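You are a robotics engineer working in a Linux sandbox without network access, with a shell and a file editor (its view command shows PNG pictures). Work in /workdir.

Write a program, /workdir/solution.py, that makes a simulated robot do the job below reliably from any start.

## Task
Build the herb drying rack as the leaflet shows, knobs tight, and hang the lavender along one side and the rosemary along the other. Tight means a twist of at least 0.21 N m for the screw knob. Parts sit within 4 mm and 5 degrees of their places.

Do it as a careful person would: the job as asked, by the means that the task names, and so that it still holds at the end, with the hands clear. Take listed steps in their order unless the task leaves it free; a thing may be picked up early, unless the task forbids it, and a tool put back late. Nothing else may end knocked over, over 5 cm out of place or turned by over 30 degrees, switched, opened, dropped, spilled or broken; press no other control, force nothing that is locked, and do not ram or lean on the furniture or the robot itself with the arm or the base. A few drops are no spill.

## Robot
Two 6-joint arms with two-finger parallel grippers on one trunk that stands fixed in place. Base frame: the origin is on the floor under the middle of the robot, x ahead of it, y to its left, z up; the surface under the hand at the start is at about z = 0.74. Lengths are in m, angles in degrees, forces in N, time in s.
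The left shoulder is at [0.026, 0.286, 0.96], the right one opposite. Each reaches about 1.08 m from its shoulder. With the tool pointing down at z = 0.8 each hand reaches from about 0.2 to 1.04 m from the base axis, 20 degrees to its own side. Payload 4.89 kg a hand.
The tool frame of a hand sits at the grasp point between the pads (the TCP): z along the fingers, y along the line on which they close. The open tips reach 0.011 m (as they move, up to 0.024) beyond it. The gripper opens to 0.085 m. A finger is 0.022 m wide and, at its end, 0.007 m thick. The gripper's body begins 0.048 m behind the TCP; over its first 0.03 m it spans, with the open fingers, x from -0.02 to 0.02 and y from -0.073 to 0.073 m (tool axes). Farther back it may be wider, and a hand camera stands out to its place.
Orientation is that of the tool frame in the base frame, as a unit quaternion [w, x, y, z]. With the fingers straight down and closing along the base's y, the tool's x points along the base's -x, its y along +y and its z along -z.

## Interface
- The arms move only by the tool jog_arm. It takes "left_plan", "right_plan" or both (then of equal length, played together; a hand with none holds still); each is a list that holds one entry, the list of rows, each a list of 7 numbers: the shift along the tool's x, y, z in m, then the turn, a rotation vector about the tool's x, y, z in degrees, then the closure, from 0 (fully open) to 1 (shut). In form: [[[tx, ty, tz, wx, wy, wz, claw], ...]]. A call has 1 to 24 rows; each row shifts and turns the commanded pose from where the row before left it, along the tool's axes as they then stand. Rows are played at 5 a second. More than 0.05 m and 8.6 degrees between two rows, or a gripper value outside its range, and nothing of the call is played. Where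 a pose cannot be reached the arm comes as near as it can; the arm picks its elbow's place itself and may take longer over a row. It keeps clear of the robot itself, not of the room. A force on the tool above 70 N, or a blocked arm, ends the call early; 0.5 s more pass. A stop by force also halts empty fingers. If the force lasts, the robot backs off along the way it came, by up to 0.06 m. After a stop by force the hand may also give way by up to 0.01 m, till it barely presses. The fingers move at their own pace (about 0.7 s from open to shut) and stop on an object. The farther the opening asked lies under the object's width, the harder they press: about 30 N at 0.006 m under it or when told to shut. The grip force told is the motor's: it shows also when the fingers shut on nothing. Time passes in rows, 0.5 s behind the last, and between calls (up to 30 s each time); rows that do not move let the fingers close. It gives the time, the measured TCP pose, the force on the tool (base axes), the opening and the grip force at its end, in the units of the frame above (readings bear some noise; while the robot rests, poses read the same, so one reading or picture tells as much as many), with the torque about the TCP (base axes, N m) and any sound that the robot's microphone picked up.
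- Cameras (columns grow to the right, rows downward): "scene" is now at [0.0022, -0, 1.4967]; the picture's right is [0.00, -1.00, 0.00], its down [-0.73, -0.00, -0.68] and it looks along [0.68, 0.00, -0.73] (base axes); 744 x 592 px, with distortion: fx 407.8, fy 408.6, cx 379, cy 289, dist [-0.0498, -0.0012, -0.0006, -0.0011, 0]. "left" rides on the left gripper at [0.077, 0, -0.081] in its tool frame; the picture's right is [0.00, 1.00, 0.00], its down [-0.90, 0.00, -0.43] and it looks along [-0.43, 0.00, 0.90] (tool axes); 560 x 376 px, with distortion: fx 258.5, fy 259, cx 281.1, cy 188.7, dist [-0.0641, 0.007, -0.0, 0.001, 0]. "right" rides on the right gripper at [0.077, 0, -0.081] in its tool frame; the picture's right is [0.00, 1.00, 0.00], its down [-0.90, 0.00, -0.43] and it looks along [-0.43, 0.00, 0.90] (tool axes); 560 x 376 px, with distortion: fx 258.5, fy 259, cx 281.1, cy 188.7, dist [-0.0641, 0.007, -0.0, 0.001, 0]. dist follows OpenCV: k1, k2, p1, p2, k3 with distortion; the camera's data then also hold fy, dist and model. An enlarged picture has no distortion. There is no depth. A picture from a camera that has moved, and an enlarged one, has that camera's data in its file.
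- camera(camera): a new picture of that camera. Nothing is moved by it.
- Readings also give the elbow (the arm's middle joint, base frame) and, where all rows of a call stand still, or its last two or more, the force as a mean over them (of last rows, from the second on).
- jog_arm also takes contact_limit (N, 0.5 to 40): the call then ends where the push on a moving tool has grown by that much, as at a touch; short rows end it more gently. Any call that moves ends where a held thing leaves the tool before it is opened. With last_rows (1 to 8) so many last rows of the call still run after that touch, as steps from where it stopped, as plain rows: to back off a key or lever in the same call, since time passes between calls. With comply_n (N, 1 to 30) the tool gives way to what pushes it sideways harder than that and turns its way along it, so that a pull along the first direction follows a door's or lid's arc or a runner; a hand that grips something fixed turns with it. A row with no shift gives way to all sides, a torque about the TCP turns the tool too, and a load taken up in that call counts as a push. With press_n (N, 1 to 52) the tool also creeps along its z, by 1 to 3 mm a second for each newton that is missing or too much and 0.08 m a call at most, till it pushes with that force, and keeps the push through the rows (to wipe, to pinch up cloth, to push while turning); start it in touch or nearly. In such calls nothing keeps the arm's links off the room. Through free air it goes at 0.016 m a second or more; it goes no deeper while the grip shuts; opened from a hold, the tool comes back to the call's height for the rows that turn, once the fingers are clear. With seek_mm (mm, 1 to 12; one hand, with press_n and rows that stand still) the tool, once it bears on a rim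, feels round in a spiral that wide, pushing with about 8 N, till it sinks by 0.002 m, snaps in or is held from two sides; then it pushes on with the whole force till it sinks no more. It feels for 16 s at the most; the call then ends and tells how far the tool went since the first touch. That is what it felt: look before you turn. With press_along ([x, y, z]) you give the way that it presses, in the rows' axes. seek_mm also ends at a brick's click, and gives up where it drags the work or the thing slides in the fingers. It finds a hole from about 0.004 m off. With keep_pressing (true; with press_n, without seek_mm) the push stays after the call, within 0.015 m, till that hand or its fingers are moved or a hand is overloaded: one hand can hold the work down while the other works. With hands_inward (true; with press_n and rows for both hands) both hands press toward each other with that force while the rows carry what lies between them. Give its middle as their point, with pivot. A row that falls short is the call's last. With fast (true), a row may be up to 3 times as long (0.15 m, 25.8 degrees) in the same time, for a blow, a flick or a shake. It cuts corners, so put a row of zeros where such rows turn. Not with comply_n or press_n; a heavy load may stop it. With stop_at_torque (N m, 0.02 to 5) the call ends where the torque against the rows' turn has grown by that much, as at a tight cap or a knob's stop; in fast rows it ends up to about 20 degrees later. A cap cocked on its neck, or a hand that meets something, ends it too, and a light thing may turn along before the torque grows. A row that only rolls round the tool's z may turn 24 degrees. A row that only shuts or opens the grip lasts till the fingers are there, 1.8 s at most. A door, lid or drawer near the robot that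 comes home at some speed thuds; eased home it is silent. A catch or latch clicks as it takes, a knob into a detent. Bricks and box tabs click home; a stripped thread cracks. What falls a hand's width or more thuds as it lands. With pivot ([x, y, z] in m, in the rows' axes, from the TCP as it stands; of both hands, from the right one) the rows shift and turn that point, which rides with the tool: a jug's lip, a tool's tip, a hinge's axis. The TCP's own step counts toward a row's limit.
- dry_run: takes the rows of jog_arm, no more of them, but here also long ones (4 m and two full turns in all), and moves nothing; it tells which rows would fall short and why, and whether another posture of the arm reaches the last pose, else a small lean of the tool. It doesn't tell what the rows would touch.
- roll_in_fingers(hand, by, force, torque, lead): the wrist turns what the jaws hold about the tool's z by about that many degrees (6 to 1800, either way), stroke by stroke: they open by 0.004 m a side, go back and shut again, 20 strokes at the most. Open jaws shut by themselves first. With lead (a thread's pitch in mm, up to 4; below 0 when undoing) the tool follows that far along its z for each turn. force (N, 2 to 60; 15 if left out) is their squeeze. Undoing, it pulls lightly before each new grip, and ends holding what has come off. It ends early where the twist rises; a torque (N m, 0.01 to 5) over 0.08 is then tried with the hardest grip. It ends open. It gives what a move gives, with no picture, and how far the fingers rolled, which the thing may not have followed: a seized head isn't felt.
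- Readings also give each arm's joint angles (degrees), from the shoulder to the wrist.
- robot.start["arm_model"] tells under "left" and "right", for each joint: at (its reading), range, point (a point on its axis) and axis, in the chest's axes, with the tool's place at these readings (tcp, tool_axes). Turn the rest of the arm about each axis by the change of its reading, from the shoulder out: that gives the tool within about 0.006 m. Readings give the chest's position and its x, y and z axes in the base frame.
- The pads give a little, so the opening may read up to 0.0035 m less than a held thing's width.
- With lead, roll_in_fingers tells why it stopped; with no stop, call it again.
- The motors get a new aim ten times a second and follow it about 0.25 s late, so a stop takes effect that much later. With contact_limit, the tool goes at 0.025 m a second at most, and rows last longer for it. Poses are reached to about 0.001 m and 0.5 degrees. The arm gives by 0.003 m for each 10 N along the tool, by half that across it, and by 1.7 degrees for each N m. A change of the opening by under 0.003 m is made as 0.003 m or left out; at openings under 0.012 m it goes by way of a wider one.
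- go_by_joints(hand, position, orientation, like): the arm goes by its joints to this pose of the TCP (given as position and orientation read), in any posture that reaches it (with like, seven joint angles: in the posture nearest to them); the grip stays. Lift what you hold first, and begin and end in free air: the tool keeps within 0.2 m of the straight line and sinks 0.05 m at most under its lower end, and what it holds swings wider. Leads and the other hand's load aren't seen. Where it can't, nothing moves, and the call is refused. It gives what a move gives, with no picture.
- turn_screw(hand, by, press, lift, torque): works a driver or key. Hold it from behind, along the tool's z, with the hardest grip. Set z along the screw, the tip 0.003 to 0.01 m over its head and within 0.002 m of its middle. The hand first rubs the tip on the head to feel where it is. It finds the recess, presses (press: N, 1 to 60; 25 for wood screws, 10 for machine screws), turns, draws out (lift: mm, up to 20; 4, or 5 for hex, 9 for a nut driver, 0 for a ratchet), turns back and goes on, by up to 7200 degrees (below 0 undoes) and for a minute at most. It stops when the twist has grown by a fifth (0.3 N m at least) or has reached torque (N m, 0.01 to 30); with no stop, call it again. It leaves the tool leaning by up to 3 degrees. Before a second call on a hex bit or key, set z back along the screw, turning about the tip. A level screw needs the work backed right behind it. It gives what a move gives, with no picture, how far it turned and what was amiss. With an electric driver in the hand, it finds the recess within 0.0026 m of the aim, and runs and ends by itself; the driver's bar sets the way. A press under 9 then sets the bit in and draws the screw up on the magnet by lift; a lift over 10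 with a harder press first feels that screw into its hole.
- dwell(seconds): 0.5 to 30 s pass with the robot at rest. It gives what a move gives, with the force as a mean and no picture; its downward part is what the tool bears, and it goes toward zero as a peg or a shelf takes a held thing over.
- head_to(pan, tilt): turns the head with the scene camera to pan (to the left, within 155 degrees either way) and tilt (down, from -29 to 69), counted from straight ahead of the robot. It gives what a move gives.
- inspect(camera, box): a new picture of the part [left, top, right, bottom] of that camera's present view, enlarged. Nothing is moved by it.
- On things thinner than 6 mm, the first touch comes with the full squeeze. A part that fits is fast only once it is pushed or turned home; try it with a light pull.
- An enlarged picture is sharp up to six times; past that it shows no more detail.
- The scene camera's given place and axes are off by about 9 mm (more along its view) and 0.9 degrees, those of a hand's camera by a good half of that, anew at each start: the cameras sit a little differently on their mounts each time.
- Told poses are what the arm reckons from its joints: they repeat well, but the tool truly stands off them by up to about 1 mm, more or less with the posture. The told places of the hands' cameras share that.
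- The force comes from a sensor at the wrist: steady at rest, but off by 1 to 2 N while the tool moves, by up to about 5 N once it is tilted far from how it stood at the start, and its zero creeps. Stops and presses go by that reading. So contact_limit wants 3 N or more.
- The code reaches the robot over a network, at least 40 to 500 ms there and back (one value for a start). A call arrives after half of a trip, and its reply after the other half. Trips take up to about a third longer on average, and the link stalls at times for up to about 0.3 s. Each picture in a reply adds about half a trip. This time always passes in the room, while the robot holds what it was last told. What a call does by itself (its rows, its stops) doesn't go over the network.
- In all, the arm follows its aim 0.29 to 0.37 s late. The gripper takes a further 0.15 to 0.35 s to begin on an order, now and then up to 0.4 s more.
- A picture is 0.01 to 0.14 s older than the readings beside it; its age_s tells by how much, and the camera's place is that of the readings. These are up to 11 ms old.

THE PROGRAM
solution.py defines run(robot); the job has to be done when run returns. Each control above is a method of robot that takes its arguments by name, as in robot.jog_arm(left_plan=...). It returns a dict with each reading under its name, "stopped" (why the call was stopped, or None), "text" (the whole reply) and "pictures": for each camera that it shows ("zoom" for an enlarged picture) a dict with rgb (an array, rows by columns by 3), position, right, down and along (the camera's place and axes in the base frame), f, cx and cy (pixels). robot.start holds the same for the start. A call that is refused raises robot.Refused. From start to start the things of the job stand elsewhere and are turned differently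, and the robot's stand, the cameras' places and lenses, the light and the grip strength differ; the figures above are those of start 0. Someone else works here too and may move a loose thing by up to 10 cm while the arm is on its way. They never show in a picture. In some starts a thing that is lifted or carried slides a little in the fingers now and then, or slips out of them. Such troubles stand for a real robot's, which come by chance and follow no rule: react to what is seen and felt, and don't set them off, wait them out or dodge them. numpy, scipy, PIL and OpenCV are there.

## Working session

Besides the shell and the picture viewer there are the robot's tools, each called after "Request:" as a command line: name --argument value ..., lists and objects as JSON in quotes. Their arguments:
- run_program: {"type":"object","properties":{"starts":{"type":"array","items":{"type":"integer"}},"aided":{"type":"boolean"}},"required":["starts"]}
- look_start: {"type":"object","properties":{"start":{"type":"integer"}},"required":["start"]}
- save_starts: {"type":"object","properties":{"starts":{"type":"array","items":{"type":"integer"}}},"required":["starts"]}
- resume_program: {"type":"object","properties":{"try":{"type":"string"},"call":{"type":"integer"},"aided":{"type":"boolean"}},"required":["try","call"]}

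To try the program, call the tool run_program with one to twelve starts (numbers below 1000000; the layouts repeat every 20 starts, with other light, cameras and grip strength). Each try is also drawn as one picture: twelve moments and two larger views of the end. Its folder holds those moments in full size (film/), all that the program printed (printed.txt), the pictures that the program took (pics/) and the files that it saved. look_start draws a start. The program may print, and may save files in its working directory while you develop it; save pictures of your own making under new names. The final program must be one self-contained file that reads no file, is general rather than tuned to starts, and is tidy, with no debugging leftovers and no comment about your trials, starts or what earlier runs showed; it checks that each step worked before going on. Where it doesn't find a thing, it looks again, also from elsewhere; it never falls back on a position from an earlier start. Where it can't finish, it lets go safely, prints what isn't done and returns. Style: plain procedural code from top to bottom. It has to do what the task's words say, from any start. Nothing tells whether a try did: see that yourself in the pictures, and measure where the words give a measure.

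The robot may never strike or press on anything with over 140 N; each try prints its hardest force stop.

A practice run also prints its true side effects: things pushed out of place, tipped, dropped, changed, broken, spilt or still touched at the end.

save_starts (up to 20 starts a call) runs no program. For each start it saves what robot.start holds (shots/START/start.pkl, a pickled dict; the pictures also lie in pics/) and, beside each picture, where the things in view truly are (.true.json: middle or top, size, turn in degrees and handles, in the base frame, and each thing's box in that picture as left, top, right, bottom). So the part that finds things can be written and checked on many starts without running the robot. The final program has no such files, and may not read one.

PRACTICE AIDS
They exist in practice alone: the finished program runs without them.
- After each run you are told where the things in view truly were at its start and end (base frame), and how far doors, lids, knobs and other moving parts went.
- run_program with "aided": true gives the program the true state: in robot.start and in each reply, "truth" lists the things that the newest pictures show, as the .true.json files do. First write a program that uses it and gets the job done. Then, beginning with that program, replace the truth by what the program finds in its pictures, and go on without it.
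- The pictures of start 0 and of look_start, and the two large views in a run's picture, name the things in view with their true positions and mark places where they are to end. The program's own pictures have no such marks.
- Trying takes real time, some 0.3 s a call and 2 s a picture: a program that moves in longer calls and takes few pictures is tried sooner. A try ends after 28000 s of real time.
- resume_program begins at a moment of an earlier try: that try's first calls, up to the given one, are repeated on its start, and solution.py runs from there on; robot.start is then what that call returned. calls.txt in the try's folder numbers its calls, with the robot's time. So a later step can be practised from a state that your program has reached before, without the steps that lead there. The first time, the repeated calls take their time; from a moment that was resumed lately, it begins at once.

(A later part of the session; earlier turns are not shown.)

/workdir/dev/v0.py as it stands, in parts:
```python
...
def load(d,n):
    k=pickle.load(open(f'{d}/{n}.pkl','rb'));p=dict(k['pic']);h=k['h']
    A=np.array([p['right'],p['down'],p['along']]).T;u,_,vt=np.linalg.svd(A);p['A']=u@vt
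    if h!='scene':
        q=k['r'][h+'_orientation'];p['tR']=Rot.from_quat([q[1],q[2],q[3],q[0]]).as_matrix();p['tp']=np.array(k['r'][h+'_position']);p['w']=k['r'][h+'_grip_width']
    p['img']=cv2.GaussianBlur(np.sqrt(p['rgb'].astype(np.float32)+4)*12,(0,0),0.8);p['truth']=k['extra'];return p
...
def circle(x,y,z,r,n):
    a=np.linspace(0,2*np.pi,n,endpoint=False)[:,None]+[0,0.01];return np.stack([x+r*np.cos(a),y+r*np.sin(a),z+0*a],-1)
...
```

```bash
cd /workdir; cat src/x_exp.py; cat dev/ov.py; cat runs/006_start16/log.txt | cut -c1-220 | tail -90
```

```text
def begin(robot):
    S.clear()
    S.update(robot=robot, reply=robot.start, table=0.74, aim={}, claw={},
             bias={hand: (np.zeros(3), np.eye(3)) for hand in HANDS},
             error={camera: np.zeros(6) for camera in HANDS + ("scene",)})
    S["lens"] = robot.start["pictures"]
    scene = S["lens"]["scene"]
    S["scene"] = np.array(scene["position"]), np.array([scene["right"], scene["down"], scene["along"]]).T
    for hand in HANDS:
        S["aim"][hand] = tool(hand)
        set_opening(hand, OPEN)

def rough(name, k=0):
    t = [t for t in S["robot"].start["truth"] if name in t["name"]][k]
    return np.array(t["centre"]), t["yaw"]

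def calibrate(hand, base):
    pads = look(hand, at(tool(hand), pad_outline(opening(hand))))
    view = look(hand, at(base, corners((0, 0, 0), (0.18, 0.085, 0))))
    outline = pad_outline(pads["opening"])
    mount = [0.004] * 3 + [0.4] * 3
    best = max((fit_edges([pads], lambda v: [(at(pads["tool"], outline), nudged(pads["told"], v + s))], mount, 0.003, False) + (s,)
                for s in [np.array([x, y, 0, 0, 0, 0]) for x in (-.004, 0, .004) for y in (-.004, 0, .004)]), key=lambda r: r[1])
    error = best[0] + best[3]
    log("pads", error, best[1])
    view["pose"] = nudged(view["told"], error)
    base, sup = fit_part([view], base_outline, base, [.01, .01, .002, .3, .3, 3], 0.008)
    base = flat(*base[0], yaw_of(base[1]))
    v, sup, _ = fit_edges([pads, view], lambda v: [(at(pads["tool"], outline), nudged(pads["told"], error + v[:6])),
              (at(nudged(base, np.r_[v[6:9], 0, 0, v[9]]), base_outline(None)), nudged(view["told"], error + v[:6]))], mount + [.005, .005, .003, 2], 0.002, False)
    S["error"][hand] = error + v[:6]
    base = nudged(base, np.r_[v[6:9], 0, 0, v[9]])
    log("cal", hand, (S["error"][hand] * [1e3, 1e3, 1e3, 1, 1, 1]).round(2), sup, base[0], yaw_of(base[1]))
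    return base

def viewpoint(target, yaw, height, back=0.05):
    axes = down(yaw)
    return at_height((target - back * axes[:, 0], axes), height)

def run(robot):
    begin(robot); h = "left"
    c, yaw = rough("base"); base = flat(c[0], c[1], .77, fold(yaw, 180, -90))
    move("right", (np.array([0.5, -0.45, 1.1]), down(0)))
    move(h, viewpoint(c, 0, 1.0, 0.02), width=0.05)
    base = calibrate(h, base); T = S["table"] = base[0][2] - .03; by = yaw_of(base[1]); safe = T + .26
    for k in (0, 1):
        c, yaw = rough("dish", k); dish = flat(c[0], c[1], T + .022, fold(yaw, 180, -90))
        yaw = yaw_of(dish[1]); travel(h, viewpoint(dish[0], yaw, T + .10, 0.03), safe, width=0.07)
        dish, sup = fit_part([look(h, at(dish, corners((0, 0, 0), (.06, .04, 0))))], dish_outline, dish, lying(.005, 3), .005)
        g = (dish[0] + UP * (tip_reach(.058) - .012), down(yaw_of(dish[1])))
        move(h, raised(g, .02)); feel(h, g); grip(h, 0)
        held = chain(inverse(tool(h)), dish)
        goal = chain(base, (np.array([(1 - 2 * k) * RECESS_AT, 0, DISH_SIZE[2] - RECESS_DEPTH]), np.eye(3)))
        travel(h, chain(raised(goal, .03), inverse(held)), safe)
        pic = look(h); base, sup = fit_part([pic], base_outline, base, lying(.002, 1), .003)
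        dish, sup = fit_part([pic], dish_outline, chain(pic["tool"], held), [.003, .0005, .002, .3, 2, .5], .004)
        held = chain(inverse(pic["tool"]), dish)
        goal = chain(base, (np.array([(1 - 2 * k) * RECESS_AT, 0, DISH_SIZE[2] - RECESS_DEPTH]), np.eye(3)))
        g = chain(goal, inverse(held)); move(h, raised(g, .009)); feel(h, raised(g, -.003)); log("dish miss", 1e3 * (tool(h)[0] - g[0]))
        grip(h, .07); move(h, viewpoint(goal[0], by, T + .12, .03))
        pic = look(h, at(goal, corners((0, 0, 0), (.06, .04, 0)))); fit_part([pic], dish_outline, goal, [.002, .002, .002, 2, 2, 2], .003)
    for k in (0, 1):
        c, yaw = rough("post", 1 - k); post = flat(c[0], c[1], T + TRAY_FLOOR + POST_LENGTH, fold(yaw, 90))
        travel(h, viewpoint(post[0], yaw_of(post[1]), safe, 0), safe, width=0.045)
        post, sup = fit_part([look(h, at(post, corners((0, 0, -.03), (.02, .02, .06))))], post_outline, post, [.003, .003, .001, .2, .2, 3], .004)
        g = (post[0] - .011 * UP, down(yaw_of(post[1])))
        move(h, g); grip(h, 0); held = chain(inverse(tool(h)), post)
        hole = lambda: chain(base, (np.array([(1 - 2 * k) * SOCKET_AT, 0, POST_LENGTH]), turn([0, 0, 90])))
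        travel(h, chain(raised(hole(), .02), inverse(held)), T + .28)
        for n in range(6):
            pic = look(h, at(chain(tool(h), held), corners((0, 0, -.085), (.02, .02, .11))))
            base, sup = fit_part([pic], base_outline, base, lying(.001, .3), .002)
            post, sup = fit_part([pic], held_post_outline, chain(pic["tool"], held), [.001, .0005, .002, .3, 1.5, .3], .004)
            held = chain(inverse(pic["tool"]), post)
            log("foot off", 1e3 * within(hole(), at(post, -POST_LENGTH * UP)) + [0, 0, 186], turn_between(hole()[1], post[1]))
            g = chain(hole(), inverse(held)); move(h, raised(g, .004))
            met = feel(h, raised(g, -.03), limit=3); depth = g[0][2] - tool(h)[0][2]; log("post depth", depth, met)
            if depth > .015: break
            pic = look(h, at(chain(tool(h), held), corners((0, 0, -.186), (.02, .02, .01))))
            post, sup = fit_part([pic], held_post_outline, chain(pic["tool"], held), [.0001, .0001, .0001, .5, .5, .1], .002)
            log("missed by", 1e3 * within(hole(), at(post, -POST_LENGTH * UP)) + [0, 0, 186])
            move(h, raised(g, .02))
        else: return
        grip(h, .045); post = raised(hole(), -SOCKET_DEPTH); move(h, viewpoint(post[0], yaw_of(post[1]), safe, 0))
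        S["post", k], sup = fit_part([look(h, at(post, corners((0, 0, -.03), (.02, .02, .06))))], post_outline, post, [.003, .003, .001, .2, .2, 3], .004)
    c, yaw = rough("rail"); rail = flat(c[0], c[1], T + .016, fold(yaw, 180)); yaw = yaw_of(rail[1])
    travel(h, viewpoint(rail[0], yaw, T + .1, 0), safe, width=.068)
    rail, sup = fit_part([look(h)], rail_outline, rail, lying(.003, 2), .003)
    g = (rail[0] + UP * (tip_reach(.058) - .0095), down(yaw_of(rail[1]))); move(h, raised(g, .02)); feel(h, g); grip(h, 0); held = chain(inverse(tool(h)), rail)
    studs = [at(S["post", k], STUD_LENGTH * UP) for k in (0, 1)]; d = studs[0] - studs[1]; log("studs", studs, np.linalg.norm(d))
    goal = flat(*((studs[0] + studs[1]) / 2 - UP * (STUD_LENGTH - .012)), np.degrees(np.arctan2(d[1], d[0])))
    travel(h, chain(raised(goal, .04), inverse(held)), T + .28)
    pic = look(h); rail, sup = fit_part([pic], rail_outline, chain(pic["tool"], held), [.003, .0005, .002, .3, 2, .5], .003); held = chain(inverse(pic["tool"]), rail)
    g = chain(goal, inverse(held)); move(h, raised(g, .028)); look("scene", at(goal, corners((0, 0, 0), (.15, .04, .03))))
    feel(h, raised(g, -.003)); log("rail miss", 1e3 * (tool(h)[0] - g[0])); look(h); look("scene", at(goal, corners((0, 0, 0), (.15, .04, .03))))
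    if tool(h)[0][2] - g[0][2] > .004: return
    grip(h, .07); move(h, viewpoint(goal[0], by + 90, T + .30, 0), width=OPEN)
    rail, sup = fit_part([look(h)], rail_outline, goal, [.003, .003, .002, 1, 1, 1], .003)
    S["rail"] = rail; S["base"] = base; save_state("rail")
    for k in (0, 1):
        c, yaw = rough("knob", k); knob = flat(c[0], c[1], T + .025, 0)
        travel(h, viewpoint(knob[0], 0, T + .08, .06), safe, width=.045)
        knob, sup = fit_part([look(h, at(knob, corners((0, 0, -.01), (.02, .02, .012))))], knob_outline, knob, lying(.003, .1), .003)
        g = (knob[0] + UP * (tip_reach(.027) - .016), down(0)); move(h, raised(g, .02)); feel(h, g); grip(h, 0); held = chain(inverse(tool(h)), knob)
        fit_part([look(h, at(knob, corners((0, 0, -.01), (.02, .02, .012))))], knob_outline, knob, lying(.003, .1), .003)
        goal = (at(rail, ((1 - 2 * k) * SOCKET_AT, 0, KNOB_HEIGHT)), np.eye(3)); g = chain(goal, inverse(held))
        travel(h, raised(g, .03), T + .28); pic = look(h, at(goal, corners((0, 0, 0), (.025, .025, .035))))
        stud, sup = fit_part([pic], stud_outline, raised(goal, -.033), lying(.002, .1), .002)
        move(h, raised(g, .015)); feel(h, g, limit=3); log("knob over", 1e3 * (tool(h)[0] - g[0])); look(h, at(goal, corners((0, 0, 0), (.025, .025, .035))))
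        for n in range(3):
            S["reply"] = r = robot.roll_in_fingers(hand=h, by=1800, lead=1.0, torque=0.3); S["aim"][h] = tool(h); log_move(h, "roll"); log(r["text"][-600:], 1e3 * (tool(h)[0] - g[0]))
            if r["stopped"]: break
        set_opening(h, .045); look(h, at(goal, corners((0, 0, 0), (.025, .025, .035))))
        move(h, raised(tool(h), .05))
    save_state("knobs")
"""ov.py run cols n1 n2 ... : montage of pictures with their fits"""
import sys,pickle,cv2,numpy as np,glob,os
d=glob.glob('/workdir/runs/'+sys.argv[1]+'*')[0] if not os.path.isdir(sys.argv[1]) else sys.argv[1];cols=int(sys.argv[2]);fits={}
if os.path.exists(d+'/fits.pkl'):
  with open(d+'/fits.pkl','rb') as f:
    while True:
        try:
            for n,uv,g,s in pickle.load(f): fits.setdefault(n,[]).append((uv,g,s))
        except EOFError: break
ims=[]
for a in sys.argv[3:]:
    n=int(a.rstrip('r'));p=pickle.load(open(f'{d}/p{n:03d}.pkl','rb'));im=cv2.imdecode(p['png'],1)[...,::-1].copy()
    for uv,g,s in ([] if a.endswith('r') else fits.get(n,[])[-3:]):
        for q,a1,b in zip(uv,g,s):
            if np.abs(q).max()<3000: cv2.circle(im,(int(q[0]*16),int(q[1]*16)),16,(0,255,0) if a1 else (0,0,255) if b else (255,160,0),-1,cv2.LINE_AA,4)
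    if im.shape[1]!=560: im=cv2.resize(im,(473,376),interpolation=cv2.INTER_AREA);im=np.pad(im,((0,0),(0,87),(0,0)))
    im=cv2.resize(im,(560,376));cv2.putText(im,str(n),(3,14),0,.5,(0,255,255),1);ims.append(im)
while len(ims)%cols: ims.append(0*ims[0])
cv2.imwrite('/tmp/a.png',np.vstack([np.hstack(ims[i:i+cols]) for i in range(0,len(ims),cols)]))
fit dish_outline d=[-0.3   0.2   1.38] [ 0.17  0.7  -0.15] sup=1.00 shown=1.00 at=[710.8  74.4 786.8] yaw=-88.13
  t=29 l p=[650.  378.6 843.8] z=[0.2 0.1] yaw=-90.0 F=[-0.5, 0.0, -0.4] w=70.5 g=0  
pic 6 left f=467
fit dish_outline d=[-2.14 -0.7   0.54] [ 0.   -0.    0.52] sup=0.98 shown=1.00 at=[651.3 411.1 765.1] yaw=-89.48
  t=31 l p=[650.5 411.4 794.1] z=[0.  0.1] yaw=-89.5 F=[0.0, 0.3, -0.1] w=70.5 g=0  
  t=32 l p=[650.4 411.4 772.9] z=[0.1 0.1] yaw=-89.5 F=[0.1, 0.0, -0.1] w=70.5 g=0 {'contact_limit': 4.0} 
  t=34 l p=[650.5 411.4 773.2] z=[0.2 0.2] yaw=-89.5 F=[0.1, 0.2, -0.1] w=58.1 g=22  
  t=39 l p=[706.2 184.3 824.4] z=[0.3 0.3] yaw=-87.7 F=[-0.6, 0.1, -0.7] w=58.1 g=22  
pic 7 left f=231
fit base_outline d=[-0.08  1.87  0.2 ] [ 0.    0.   -0.26] sup=0.67 shown=0.68 at=[710.6 129.2 772.7] yaw=-88.25
fit dish_outline d=[ 0.75 -1.4  -0.02] [-0.06  1.93  0.53] sup=0.80 shown=0.98 at=[705.7 183.  816.1] yaw=-87.28
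  t=40 l p=[709.7 185.6 803.2] z=[ 0.3 -1.6] yaw=-88.9 F=[-0.3, 0.0, -0.6] w=58.1 g=22  
  t=42 l p=[709.9 185.5 794.8] z=[ 0.3 -1.6] yaw=-88.9 F=[0.0, 0.2, -0.9] w=58.1 g=22 {'contact_limit': 4.0} ['stopped in row 3 (left hand): the force on the tool changed by as much as was asked; the commanded pose now l
dish miss [0.43334075 0.0420744  1.02845062]
  t=43 l p=[709.9 185.5 795.3] z=[ 0.3 -1.6] yaw=-88.9 F=[0.0, 0.4, -0.1] w=70.5 g=0  
  t=44 l p=[709.9 154.  863. ] z=[-0.3 -0.3] yaw=-88.0 F=[-0.2, 0.0, -0.2] w=70.5 g=0  
pic 8 left f=460
fit dish_outline d=[-0.34  0.33  1.13] [-0.08  0.67 -0.29] sup=1.00 shown=1.00 at=[709.2 184.5 786.8] yaw=-88.54
  t=48 l p=[ 797.2  374.2 1003.1] z=[0.3 0.1] yaw=0.3 F=[-0.5, 0.4, 0.2] w=45.1 g=0  
pic 9 left f=756
fit post_outline d=[-1.84 -0.67 -0.48] [0.09 0.04 0.24] sup=0.80 shown=0.97 at=[797.2 372.3 932.1] yaw=0.24
  t=50 l p=[795.6 372.6 921.3] z=[-0.1 -0.1] yaw=0.3 F=[-0.3, 0.3, 0.1] w=45.1 g=0  
  t=52 l p=[795.6 372.6 921.4] z=[-0.1 -0.1] yaw=0.3 F=[-0.3, 0.2, 0.0] w=21.9 g=22  
  t=56 l p=[712.9   2.9 968. ] z=[ 0.1 -0.2] yaw=1.9 F=[-0.3, 0.3, -0.2] w=21.9 g=21  
pic 10 left f=320
fit base_outline d=[ 0.1  -0.31  0.06] [ 0.    0.01 -0.35] sup=0.39 shown=0.71 at=[710.3 129.1 772.7] yaw=-88.59
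fit held_post_outline d=[ 1.24 -0.61  0.25] [0.06 0.68 0.03] sup=0.95 shown=0.46 at=[715.7   2.2 979.2] yaw=1.79
foot off [ 0.59564087 -0.80372752 20.47910194] [0.02303492 0.52020338 0.3835185 ]
  t=57 l p=[710.6   3.9 952.3] z=[ 0.6 -0.1] yaw=1.9 F=[0.0, 0.4, -0.5] w=21.9 g=22  
  t=59 l p=[710.8   3.7 947.6] z=[ 0.7 -0.1] yaw=1.9 F=[-0.2, 0.2, 0.0] w=21.9 g=22 {'contact_limit': 3} ['stopped in row 3 (left hand): the force on the tool changed by as much as was asked; the commanded pose now li']
post depth 0.00010266176352335954 True
pic 11 left f=1529
fit held_post_outline d=[-0.    0.01  0.  ] [ 0.1   0.17 -0.  ] sup=1.00 shown=0.28 at=[713.6   2.9 958.4] yaw=1.81
missed by [-0.1695928   0.48106933 -0.34756573]
  t=60 l p=[711.2   3.9 967.4] z=[ 0.7 -0.1] yaw=1.3 F=[0.1, 0.2, -1.1] w=21.9 g=21  
pic 12 left f=315
fit base_outline d=[0.49 0.01 0.09] [ 0.    0.01 -0.13] sup=0.40 shown=0.71 at=[710.3 128.6 772.8] yaw=-88.72
fit held_post_outline d=[ 0.52 -0.04 -0.52] [0.07 0.46 0.  ] sup=0.92 shown=0.46 at=[714.1   2.9 978. ] yaw=1.31
foot off [-0.44380583  0.87740149 19.19579333] [0.18035787 0.46015222 0.03376138]
  t=61 l p=[709.8   3.6 952.3] z=[ 1.  -0.4] yaw=1.4 F=[-0.2, 0.2, -0.7] w=21.9 g=21  
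  t=62 l p=[710.    3.6 947.5] z=[ 1.2 -0.4] yaw=1.4 F=[0.2, 0.1, 0.7] w=21.9 g=21 {'contact_limit': 3} ['stopped in row 3 (left hand): the force on the tool changed by as much as was asked; the commanded pose now li']
post depth 0.0007804169384078019 True
pic 13 left f=1529
fit held_post_outline d=[-0.    0.01  0.  ] [ 0.04  0.07 -0.  ] sup=1.00 shown=0.28 at=[713.1   2.7 957.9] yaw=1.28
missed by [ 0.26430348 -0.22399403 -0.8678514 ]
  t=64 l p=[709.9   3.5 967.6] z=[ 1.  -0.4] yaw=1.4 F=[-0.2, 0.1, -1.2] w=21.9 g=22  
pic 14 left f=316
fit base_outline d=[-0.05  0.11  0.09] [ 0.    0.   -0.07] sup=0.39 shown=0.70 at=[710.4 128.6 772.9] yaw=-88.79
fit held_post_outline d=[ 0.3  -0.01  0.07] [-0.02  0.3  -0.  ] sup=0.94 shown=0.45 at=[713.3   3.  978.3] yaw=1.30
foot off [-0.75866905 -0.11667247 19.42011301] [-0.1792401   0.31040351  0.09402069]
  t=65 l p=[710.    3.7 952.8] z=[ 1.1 -0.4] yaw=1.4 F=[0.3, 0.5, -0.9] w=21.9 g=22  
  t=67 l p=[710.3   3.8 947.4] z=[ 1.2 -0.4] yaw=1.4 F=[0.5, 0.3, -0.1] w=21.9 g=22 {'contact_limit': 3} ['stopped in row 3 (left hand): the force on the tool changed by as much as was asked; the commanded pose now li']
post depth 0.0008641161324338675 True
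pic 15 left f=1529
fit held_post_outline d=[-0.    0.01  0.  ] [ 0.08 -0.   -0.  ] sup=1.00 shown=0.28 at=[713.4   2.7 957.9] yaw=1.29
missed by [-0.35987585 -0.19231374 -0.95393997]
  t=68 l p=[708.9   2.7 968.3] z=[1.2 0. ] yaw=0.9 F=[-0.3, 0.3, -1.8] w=21.9 g=22  
pic 16 left f=315
fit base_outline d=[-0.02 -0.1   0.1 ] [0. 0. 0.] sup=0.42 shown=0.71 at=[710.3 128.6 773. ] yaw=-88.79
fit held_post_outline d=[ 0.35  0.04 -0.2 ] [-0.03  0.23 -0.  ] sup=0.92 shown=0.45 at=[712.9   2.1 978.6] yaw=0.83
foot off [-1.48087849  0.27564103 19.68813049] [ 0.21819638  0.43252287 -0.37961517]
  t=69 l p=[709.2   2.9 952.1] z=[1.7 0. ] yaw=0.9 F=[0.2, 0.2, -0.9] w=21.9 g=22  
  t=71 l p=[709.4   3.  947.4] z=[1.9 0. ] yaw=0.9 F=[0.4, 0.2, 0.2] w=21.9 g=21 {'contact_limit': 3} ['stopped in row 3 (left hand): the force on the tool changed by as much as was asked; the commanded pose now li']
post depth 0.0011824048819062405 True
pic 17 left f=1529
fit held_post_outline d=[-0.    0.01  0.  ] [ 0.09  0.02 -0.  ] sup=1.00 shown=0.28 at=[713.1   2.  957.7] yaw=0.81
missed by [ 0.57369728  0.62346681 -1.26705852]
  t=72 l p=[708.5   3.6 968.4] z=[1.2 0.1] yaw=1.3 F=[-0.3, 0.6, -1.0] w=21.9 g=22  
pic 18 left f=315
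fit base_outline d=[ 0.01 -0.33  0.07] [ 0.    0.   -0.02] sup=0.45 shown=0.72 at=[710.  128.6 773.1] yaw=-88.81
fit held_post_outline d=[0.19 0.   0.03] [0.01 0.26 0.01] sup=0.94 shown=0.45 at=[712.2   3.  978.7] yaw=1.34
foot off [-2.50339091  1.17091451 19.69757612] [0.22829088 0.66297629 0.15203626]
  t=73 l p=[708.6   4.  952.3] z=[ 1.8 -0.4] yaw=1.4 F=[-0.2, 0.1, -0.8] w=21.9 g=21  
  t=75 l p=[709.1   3.6 947.2] z=[ 1.9 -0.3] yaw=1.4 F=[0.0, 0.1, 0.4] w=21.9 g=22 {'contact_limit': 3} ['stopped in row 3 (left hand): the force on the tool changed by as much as was asked; the commanded pose now li']
post depth 0.001361768266028851 True
pic 19 left f=1527
fit held_post_outline d=[-0.    0.01  0.  ] [0.08 0.16 0.  ] sup=1.00 shown=0.28 at=[712.8   3.  957.8] yaw=1.34
missed by [-0.07037224  0.1795952  -1.24767092]
  t=76 l p=[708.1   3.7 969.2] z=[ 1.8 -0.5] yaw=1.4 F=[-0.2, 0.5, -1.4] w=21.9 g=22  
pic 20 left f=313
fit base_outline d=[0.35 0.28 0.04] [0.   0.   0.04] sup=0.40 shown=0.71 at=[710.2 128.3 773.1] yaw=-88.78
fit held_post_outline d=[ 0.12 -0.09  0.15] [0.08 0.35 0.  ] sup=0.97 shown=0.45 at=[712.1   2.4 979.4] yaw=1.34
foot off [-2.12271187 -0.27925698 20.36591407] [-0.1399703   0.41696507  0.11203895]
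  t=77 l p=[708.5   2.5 952.4] z=[ 2.4 -0.3] yaw=1.4 F=[-0.3, 0.2, -0.7] w=21.9 g=21  
  t=78 l p=[708.3   2.5 946. ] z=[ 2.4 -0.3] yaw=1.4 F=[0.1, 0.4, -1.2] w=21.9 g=22 {'contact_limit': 3} ['stopped in row 3 (left hand): the force on the tool changed by as much as was asked; the commanded pose now li']
post depth 0.0025059871870120043 True
pic 21 left f=1527
fit held_post_outline d=[-0.    0.01 -0.  ] [-0.12  0.1  -0.  ] sup=1.00 shown=0.28 at=[712.1   1.4 957.3] yaw=1.35
missed by [-0.76200008 -1.20583825 -1.78290284]
  t=80 l p=[709.4   3.  969.6] z=[ 1.8 -0.4] yaw=0.9 F=[0.0, 0.5, -1.2] w=21.9 g=22  
```

```bash
cd /workdir; python3 dev/ov.py 006_start16 3 10 11r 13r 12 19r 21r; head -20 runs/006_start16/log.txt | cut -c1-200; grep -E "cal |post depth|foot off|miss|STATE|knob over|studs" runs/006_start3/log.txt runs/006_start0/log.txt | cut -c1-200; grep -i -A3 "base" shots/16/pics/000_scene.true.json | head -30
```

```text
  t=2 r p=[ 499.3 -449.8 1099.3] z=[0.  0.2] yaw=-0.0 F=[0.1, 0.1, 0.1] w=85.3 g=0  
  t=4 l p=[730.8 126.8 999.9] z=[-0.1  0. ] yaw=-0.0 F=[-0.2, 0.2, -0.2] w=50.5 g=0  
pic 1 left f=745
pic 2 left f=404
pads [-0.00457307  0.00198289  0.00484745  0.02415147  0.16101518  0.0457326 ] 0.6956521739130435
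fit base_outline d=[ 0.12 -4.79  2.6 ] [-0.16  0.06 -0.27] sup=0.89 shown=1.00 at=[706.2 126.7 772.6] yaw=-88.27
cal left [-4.56  1.63  5.02 -0.16  0.16  0.04] 0.8125 [0.70692913 0.12673963 0.77257381] -88.28296319317961
  t=9 l p=[562.5 378.9 842.4] z=[-0.1 -0.2] yaw=-90.4 F=[0.0, 0.0, 0.3] w=70.5 g=0  
pic 3 left f=464
fit dish_outline d=[-2.85 -0.53  0.63] [ 0.   -0.    0.45] sup=1.00 shown=1.00 at=[561.5 410.8 765.2] yaw=-89.55
  t=11 l p=[561.3 411.5 793. ] z=[0.1 0.1] yaw=-89.6 F=[0.2, -0.5, 0.3] w=70.5 g=0  
  t=13 l p=[562.  411.3 772.9] z=[0.1 0.1] yaw=-89.6 F=[-0.2, 0.1, 0.1] w=70.5 g=0 {'contact_limit': 4.0} 
  t=15 l p=[561.8 411.2 773.3] z=[0.1 0.1] yaw=-89.3 F=[-0.5, 0.2, 0.2] w=58.1 g=22  
  t=19 l p=[709.7  72.6 823.9] z=[0.1 0.2] yaw=-87.7 F=[-0.5, -0.1, -0.7] w=58.1 g=22  
pic 4 left f=231
fit base_outline d=[-2.24  1.85 -0.1 ] [-0.    0.01  0.3 ] sup=0.31 shown=0.52 at=[708.7 129.  772.5] yaw=-87.98
fit dish_outline d=[ 1.23 -0.43  0.04] [-0.01  1.96  0.32] sup=0.87 shown=0.98 at=[709.1  70.9 815.4] yaw=-87.71
  t=21 l p=[711.9  75.7 802.4] z=[-0. -2.] yaw=-88.3 F=[-0.3, -0.3, -0.7] w=58.1 g=22  
  t=22 l p=[711.9  75.7 794.1] z=[-0.1 -1.9] yaw=-88.3 F=[-0.4, 0.1, -0.3] w=58.1 g=22 {'contact_limit': 4.0} ['stopped in row 3 (left hand): the force on the tool changed by as much as was asked; the
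dish miss [ 0.53789122 -0.19183477  0.66489386]
runs/006_start3/log.txt:cal left [ 1.07 -1.87  8.45  0.09 -0.35  0.13] 0.940959409594096 [0.62639736 0.19401343 0.76973402] -88.43960769465629
runs/006_start3/log.txt:dish miss [-0.78950108  0.74773325  1.54175995]
runs/006_start3/log.txt:dish miss [ 0.90937577 -0.34256528  1.15815412]
runs/006_start3/log.txt:foot off [-0.43751304  0.34123151 22.01321222] [-0.19136648  0.27703428  0.00442253]
runs/006_start3/log.txt:post depth 0.02248793985467623 True
runs/006_start3/log.txt:foot off [-0.32140985 -2.59237708 20.75787743] [-0.59560264  0.52817442  0.2108407 ]
runs/006_start3/log.txt:post depth 0.02283666573175691 True
runs/006_start3/log.txt:studs [array([0.63144198, 0.0680328 , 0.95546612]), array([0.62385518, 0.31995385, 0.95579333])] 0.2520354807106439
runs/006_start3/log.txt:rail miss [-0.40057371 -0.78407721 -0.19132604]
runs/006_start3/log.txt:STATE rail t=92.8
runs/006_start3/log.txt:knob over [ 1.23438166 -0.6844132  11.73700687]
runs/006_start3/log.txt:knob over [ 0.87327759 -0.14282673  4.48484474]
runs/006_start3/log.txt:STATE knobs t=474.0
runs/006_start0/log.txt:cal left [-2.43  5.23  2.11 -0.03  0.06  0.14] 0.9169675090252708 [ 0.68691404 -0.02953548  0.76973531] -94.056747979664
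runs/006_start0/log.txt:dish miss [ 1.31568555 -0.55788912  1.50833039]
runs/006_start0/log.txt:dish miss [0.57448141 0.44229583 1.56601083]
runs/006_start0/log.txt:foot off [-1.01293353  0.68643694 20.81285291] [ 0.19401051  0.36328786 -0.34824335]
runs/006_start0/log.txt:post depth 0.0223943127696572 True
runs/006_start0/log.txt:foot off [-0.57796292 -1.64721288 21.0991225 ] [-0.11590424  0.28515991 -0.09774841]
runs/006_start0/log.txt:post depth 0.021610001760019815 True
runs/006_start0/log.txt:studs [array([ 0.67924552, -0.15501502,  0.95557437]), array([0.69706532, 0.0961847 , 0.95560323])] 0.25183099491413596
runs/006_start0/log.txt:rail miss [ 0.36908259  0.30982103 -0.39169937]
runs/006_start0/log.txt:STATE rail t=118.8
runs/006_start0/log.txt:knob over [-0.80856667  0.32813997  5.91044658]
runs/006_start0/log.txt:knob over [-0.46723348  0.76901695  5.03531865]
runs/006_start0/log.txt:STATE knobs t=494.1
{"time_s": 0.0, "things": [{"name": "herb rack base", "centre": [0.711, 0.127, 0.755], "size": [0.31, 0.12, 0.03], "yaw": -88.0, "tilt": 0, "foot_top_z": [0.74, 0.77], "box": [317, 272, 442, 325]}, {"name": "rack post", "centre": [0.799, 0.448, 0.848], "size": [0.022, 0.022, 0.209], "yaw": -90.0, "tilt": 0, "foot_top_z": [0.744, 0.953], "box": [260, 208, 281, 262]}, {"name": "bud dish", "centre": [0.562, 0.408, 0.753], "size": [0.1, 0.058, 0.018], "yaw": -90.0, "tilt": 0, "foot_top_z": [0.744, 0.762], "box": [234, 313, 281, 339]}, {"name": "rack post", "centre": [0.799, 0.373, 0.848], "size": [0.022, 0.022, 0.209], "yaw": -90.0, "tilt": 0, "foot_top_z": [0.744, 0.953], "box": [286, 204, 305, 264]}, {"name": "bud dish", "centre": [0.652, 0.409, 0.753], "size": [0.1, 0.058, 0.018], "yaw": -90.0, "tilt": 0, "foot_top_z": [0.744, 0.762], "box": [249, 288, 292, 312]},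 {"name": "slotted rail", "centre": [0.673, 0.521, 0.75], "size": [0.284, 0.058, 0.012], "yaw": 0.0, "tilt": 0, "foot_top_z": [0.744, 0.756], "box": [199, 253, 264, 334]}, {"name": "lavender bunch", "centre": [0.567, -0.106, 0.756], "size": [0.032, 0.032, 0.145], "yaw": -89.0, "tilt": 93, "foot_top_z": [0.732, 0.781], "box": [463, 329, 478, 381]}, {"name": "lavender bunch", "centre": [0.569, -0.162, 0.756], "size": [0.032, 0.032, 0.145], "yaw": -89.0, "tilt": 93, "foot_top_z": [0.732, 0.781], "box": [489, 332, 504, 383]}, {"name": "lavender bunch", "centre": [0.571, -0.218, 0.756], "size": [0.032, 0.032, 0.145], "yaw": -89.0, "tilt": 93, "foot_top_z": [0.732, 0.781], "box": [512, 334, 530, 387]}, {"name": "lavender bunch", "centre": [0.573, -0.274, 0.756], "size": [0.032, 0.032, 0.145], "yaw": -89.0, "tilt": 93, "foot_top_z": [0.732, 0.781], "box": [535, 336, 556, 389]}, {"name": "rosemary bunch", "centre": [0.737, -0.1, 0.756], "size": [0.032, 0.032, 0.145], "yaw": -89.0, "tilt": 93, "foot_top_z": [0.732, 0.781], "box": [463, 281, 476, 323]}, {"name": "rosemary bunch", "centre": [0.739, -0.156, 0.756], "size": [0.032, 0.032, 0.145], "yaw": -89.0, "tilt": 93, "foot_top_z": [0.732, 0.781], "box": [485, 283, 498, 325]}, {"name": "rosemary bunch", "centre": [0.741, -0.212, 0.756], "size": [0.032, 0.032, 0.145], "yaw": -89.0, "tilt": 93, "foot_top_z": [0.732, 0.781], "box": [506, 284, 521, 327]}, {"name": "rosemary bunch", "centre": [0.743, -0.268, 0.756], "size": [0.032, 0.032, 0.145], "yaw": -89.0, "tilt": 93, "foot_top_z": [0.732, 0.781], "box": [527, 286, 544, 330]}, {"name": "screw knob", "centre": [0.731, 0.448, 0.754], "size": [0.028, 0.028, 0.021], "yaw": 90.0, "tilt": 0, "foot_top_z": [0.744, 0.765], "box": [262, 272, 273, 283]}, {"name": "screw knob", "centre": [0.731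, 0.373, 0.754], "size": [0.028, 0.028, 0.021], "yaw": 90.0, "tilt": 0, "foot_top_z": [0.744, 0.765], "box": [288, 275, 299, 285]}]}
```

View /tmp/a.png

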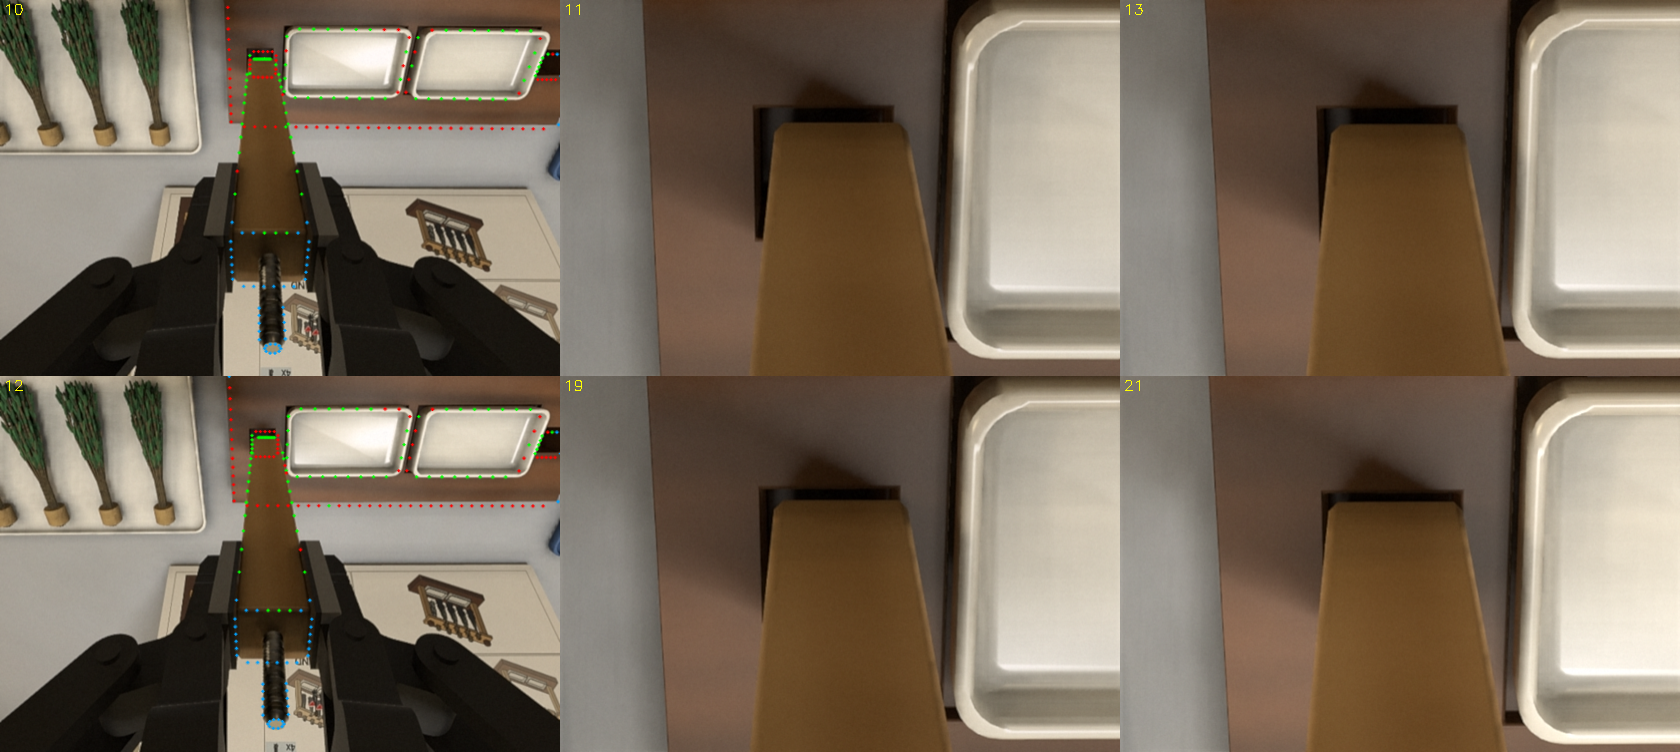

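```bash
cd /workdir; python3 - <<'E'
import pickle,cv2,numpy as np
ims=[]
for r in ('006_start16','006_start0','006_start3'):
    d='runs/'+r;fits={}
    with open(d+'/fits.pkl','rb') as f:
        while True:
            try:
                for n,uv,g,s in pickle.load(f): fits.setdefault(n,[]).append((uv,g,s))
            except EOFError: break
    row=[]
    for n in (1,2):
        p=pickle.load(open(f'{d}/p{n:03d}.pkl','rb'));im=cv2.imdecode(p['png'],1)[...,::-1].copy()
        if n==1: im=(255*(im/255.)**0.5).astype(np.uint8)
        im=cv2.resize(im,None,fx=1.5,fy=1.5)
        uv,g,s=fits[n][-1]
        for q,a1,b in zip((uv+.5)*1.5-.5,g,s): cv2.circle(im,(int(q[0]*16),int(q[1]*16)),16,(0,255,0) if a1 else (0,0,255) if b else (255,160,0),-1,cv2.LINE_AA,4)
        row.append(im)
    ims.append(np.hstack(row))
cv2.imwrite('/tmp/a.png',np.vstack(ims[:2]))
E
```

```text
(no output)
```

View /tmp/a.png

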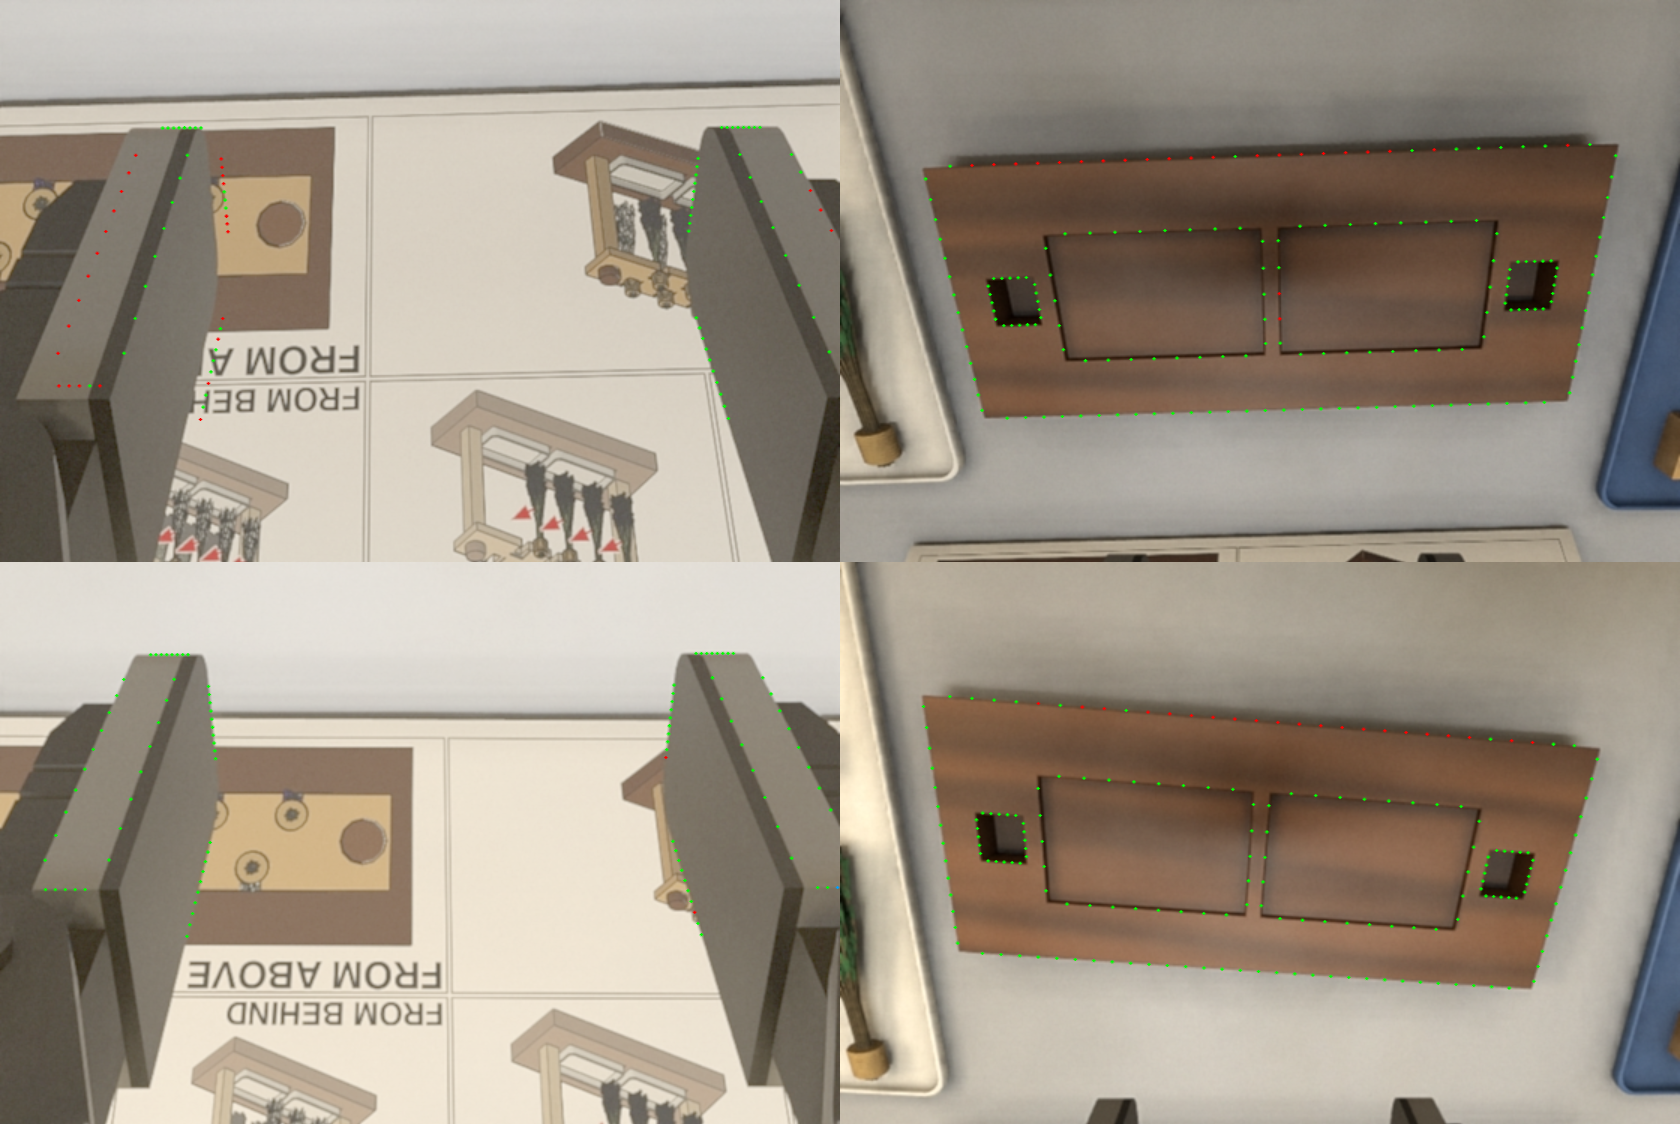

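```bash
cd /workdir; python3 - <<'E'
import cv2,numpy as np
ims=[]
for s in range(20):
    im=cv2.imread(f'shots/{s}/pics/000_scene.png')[150:420,160:620]
    cv2.putText(im,str(s),(3,14),0,.5,(0,255,255),1);ims.append(im)
cv2.imwrite('/tmp/a.png',np.vstack([np.hstack(ims[i:i+4]) for i in range(0,20,4)]))
E
```

```text
(no output)
```

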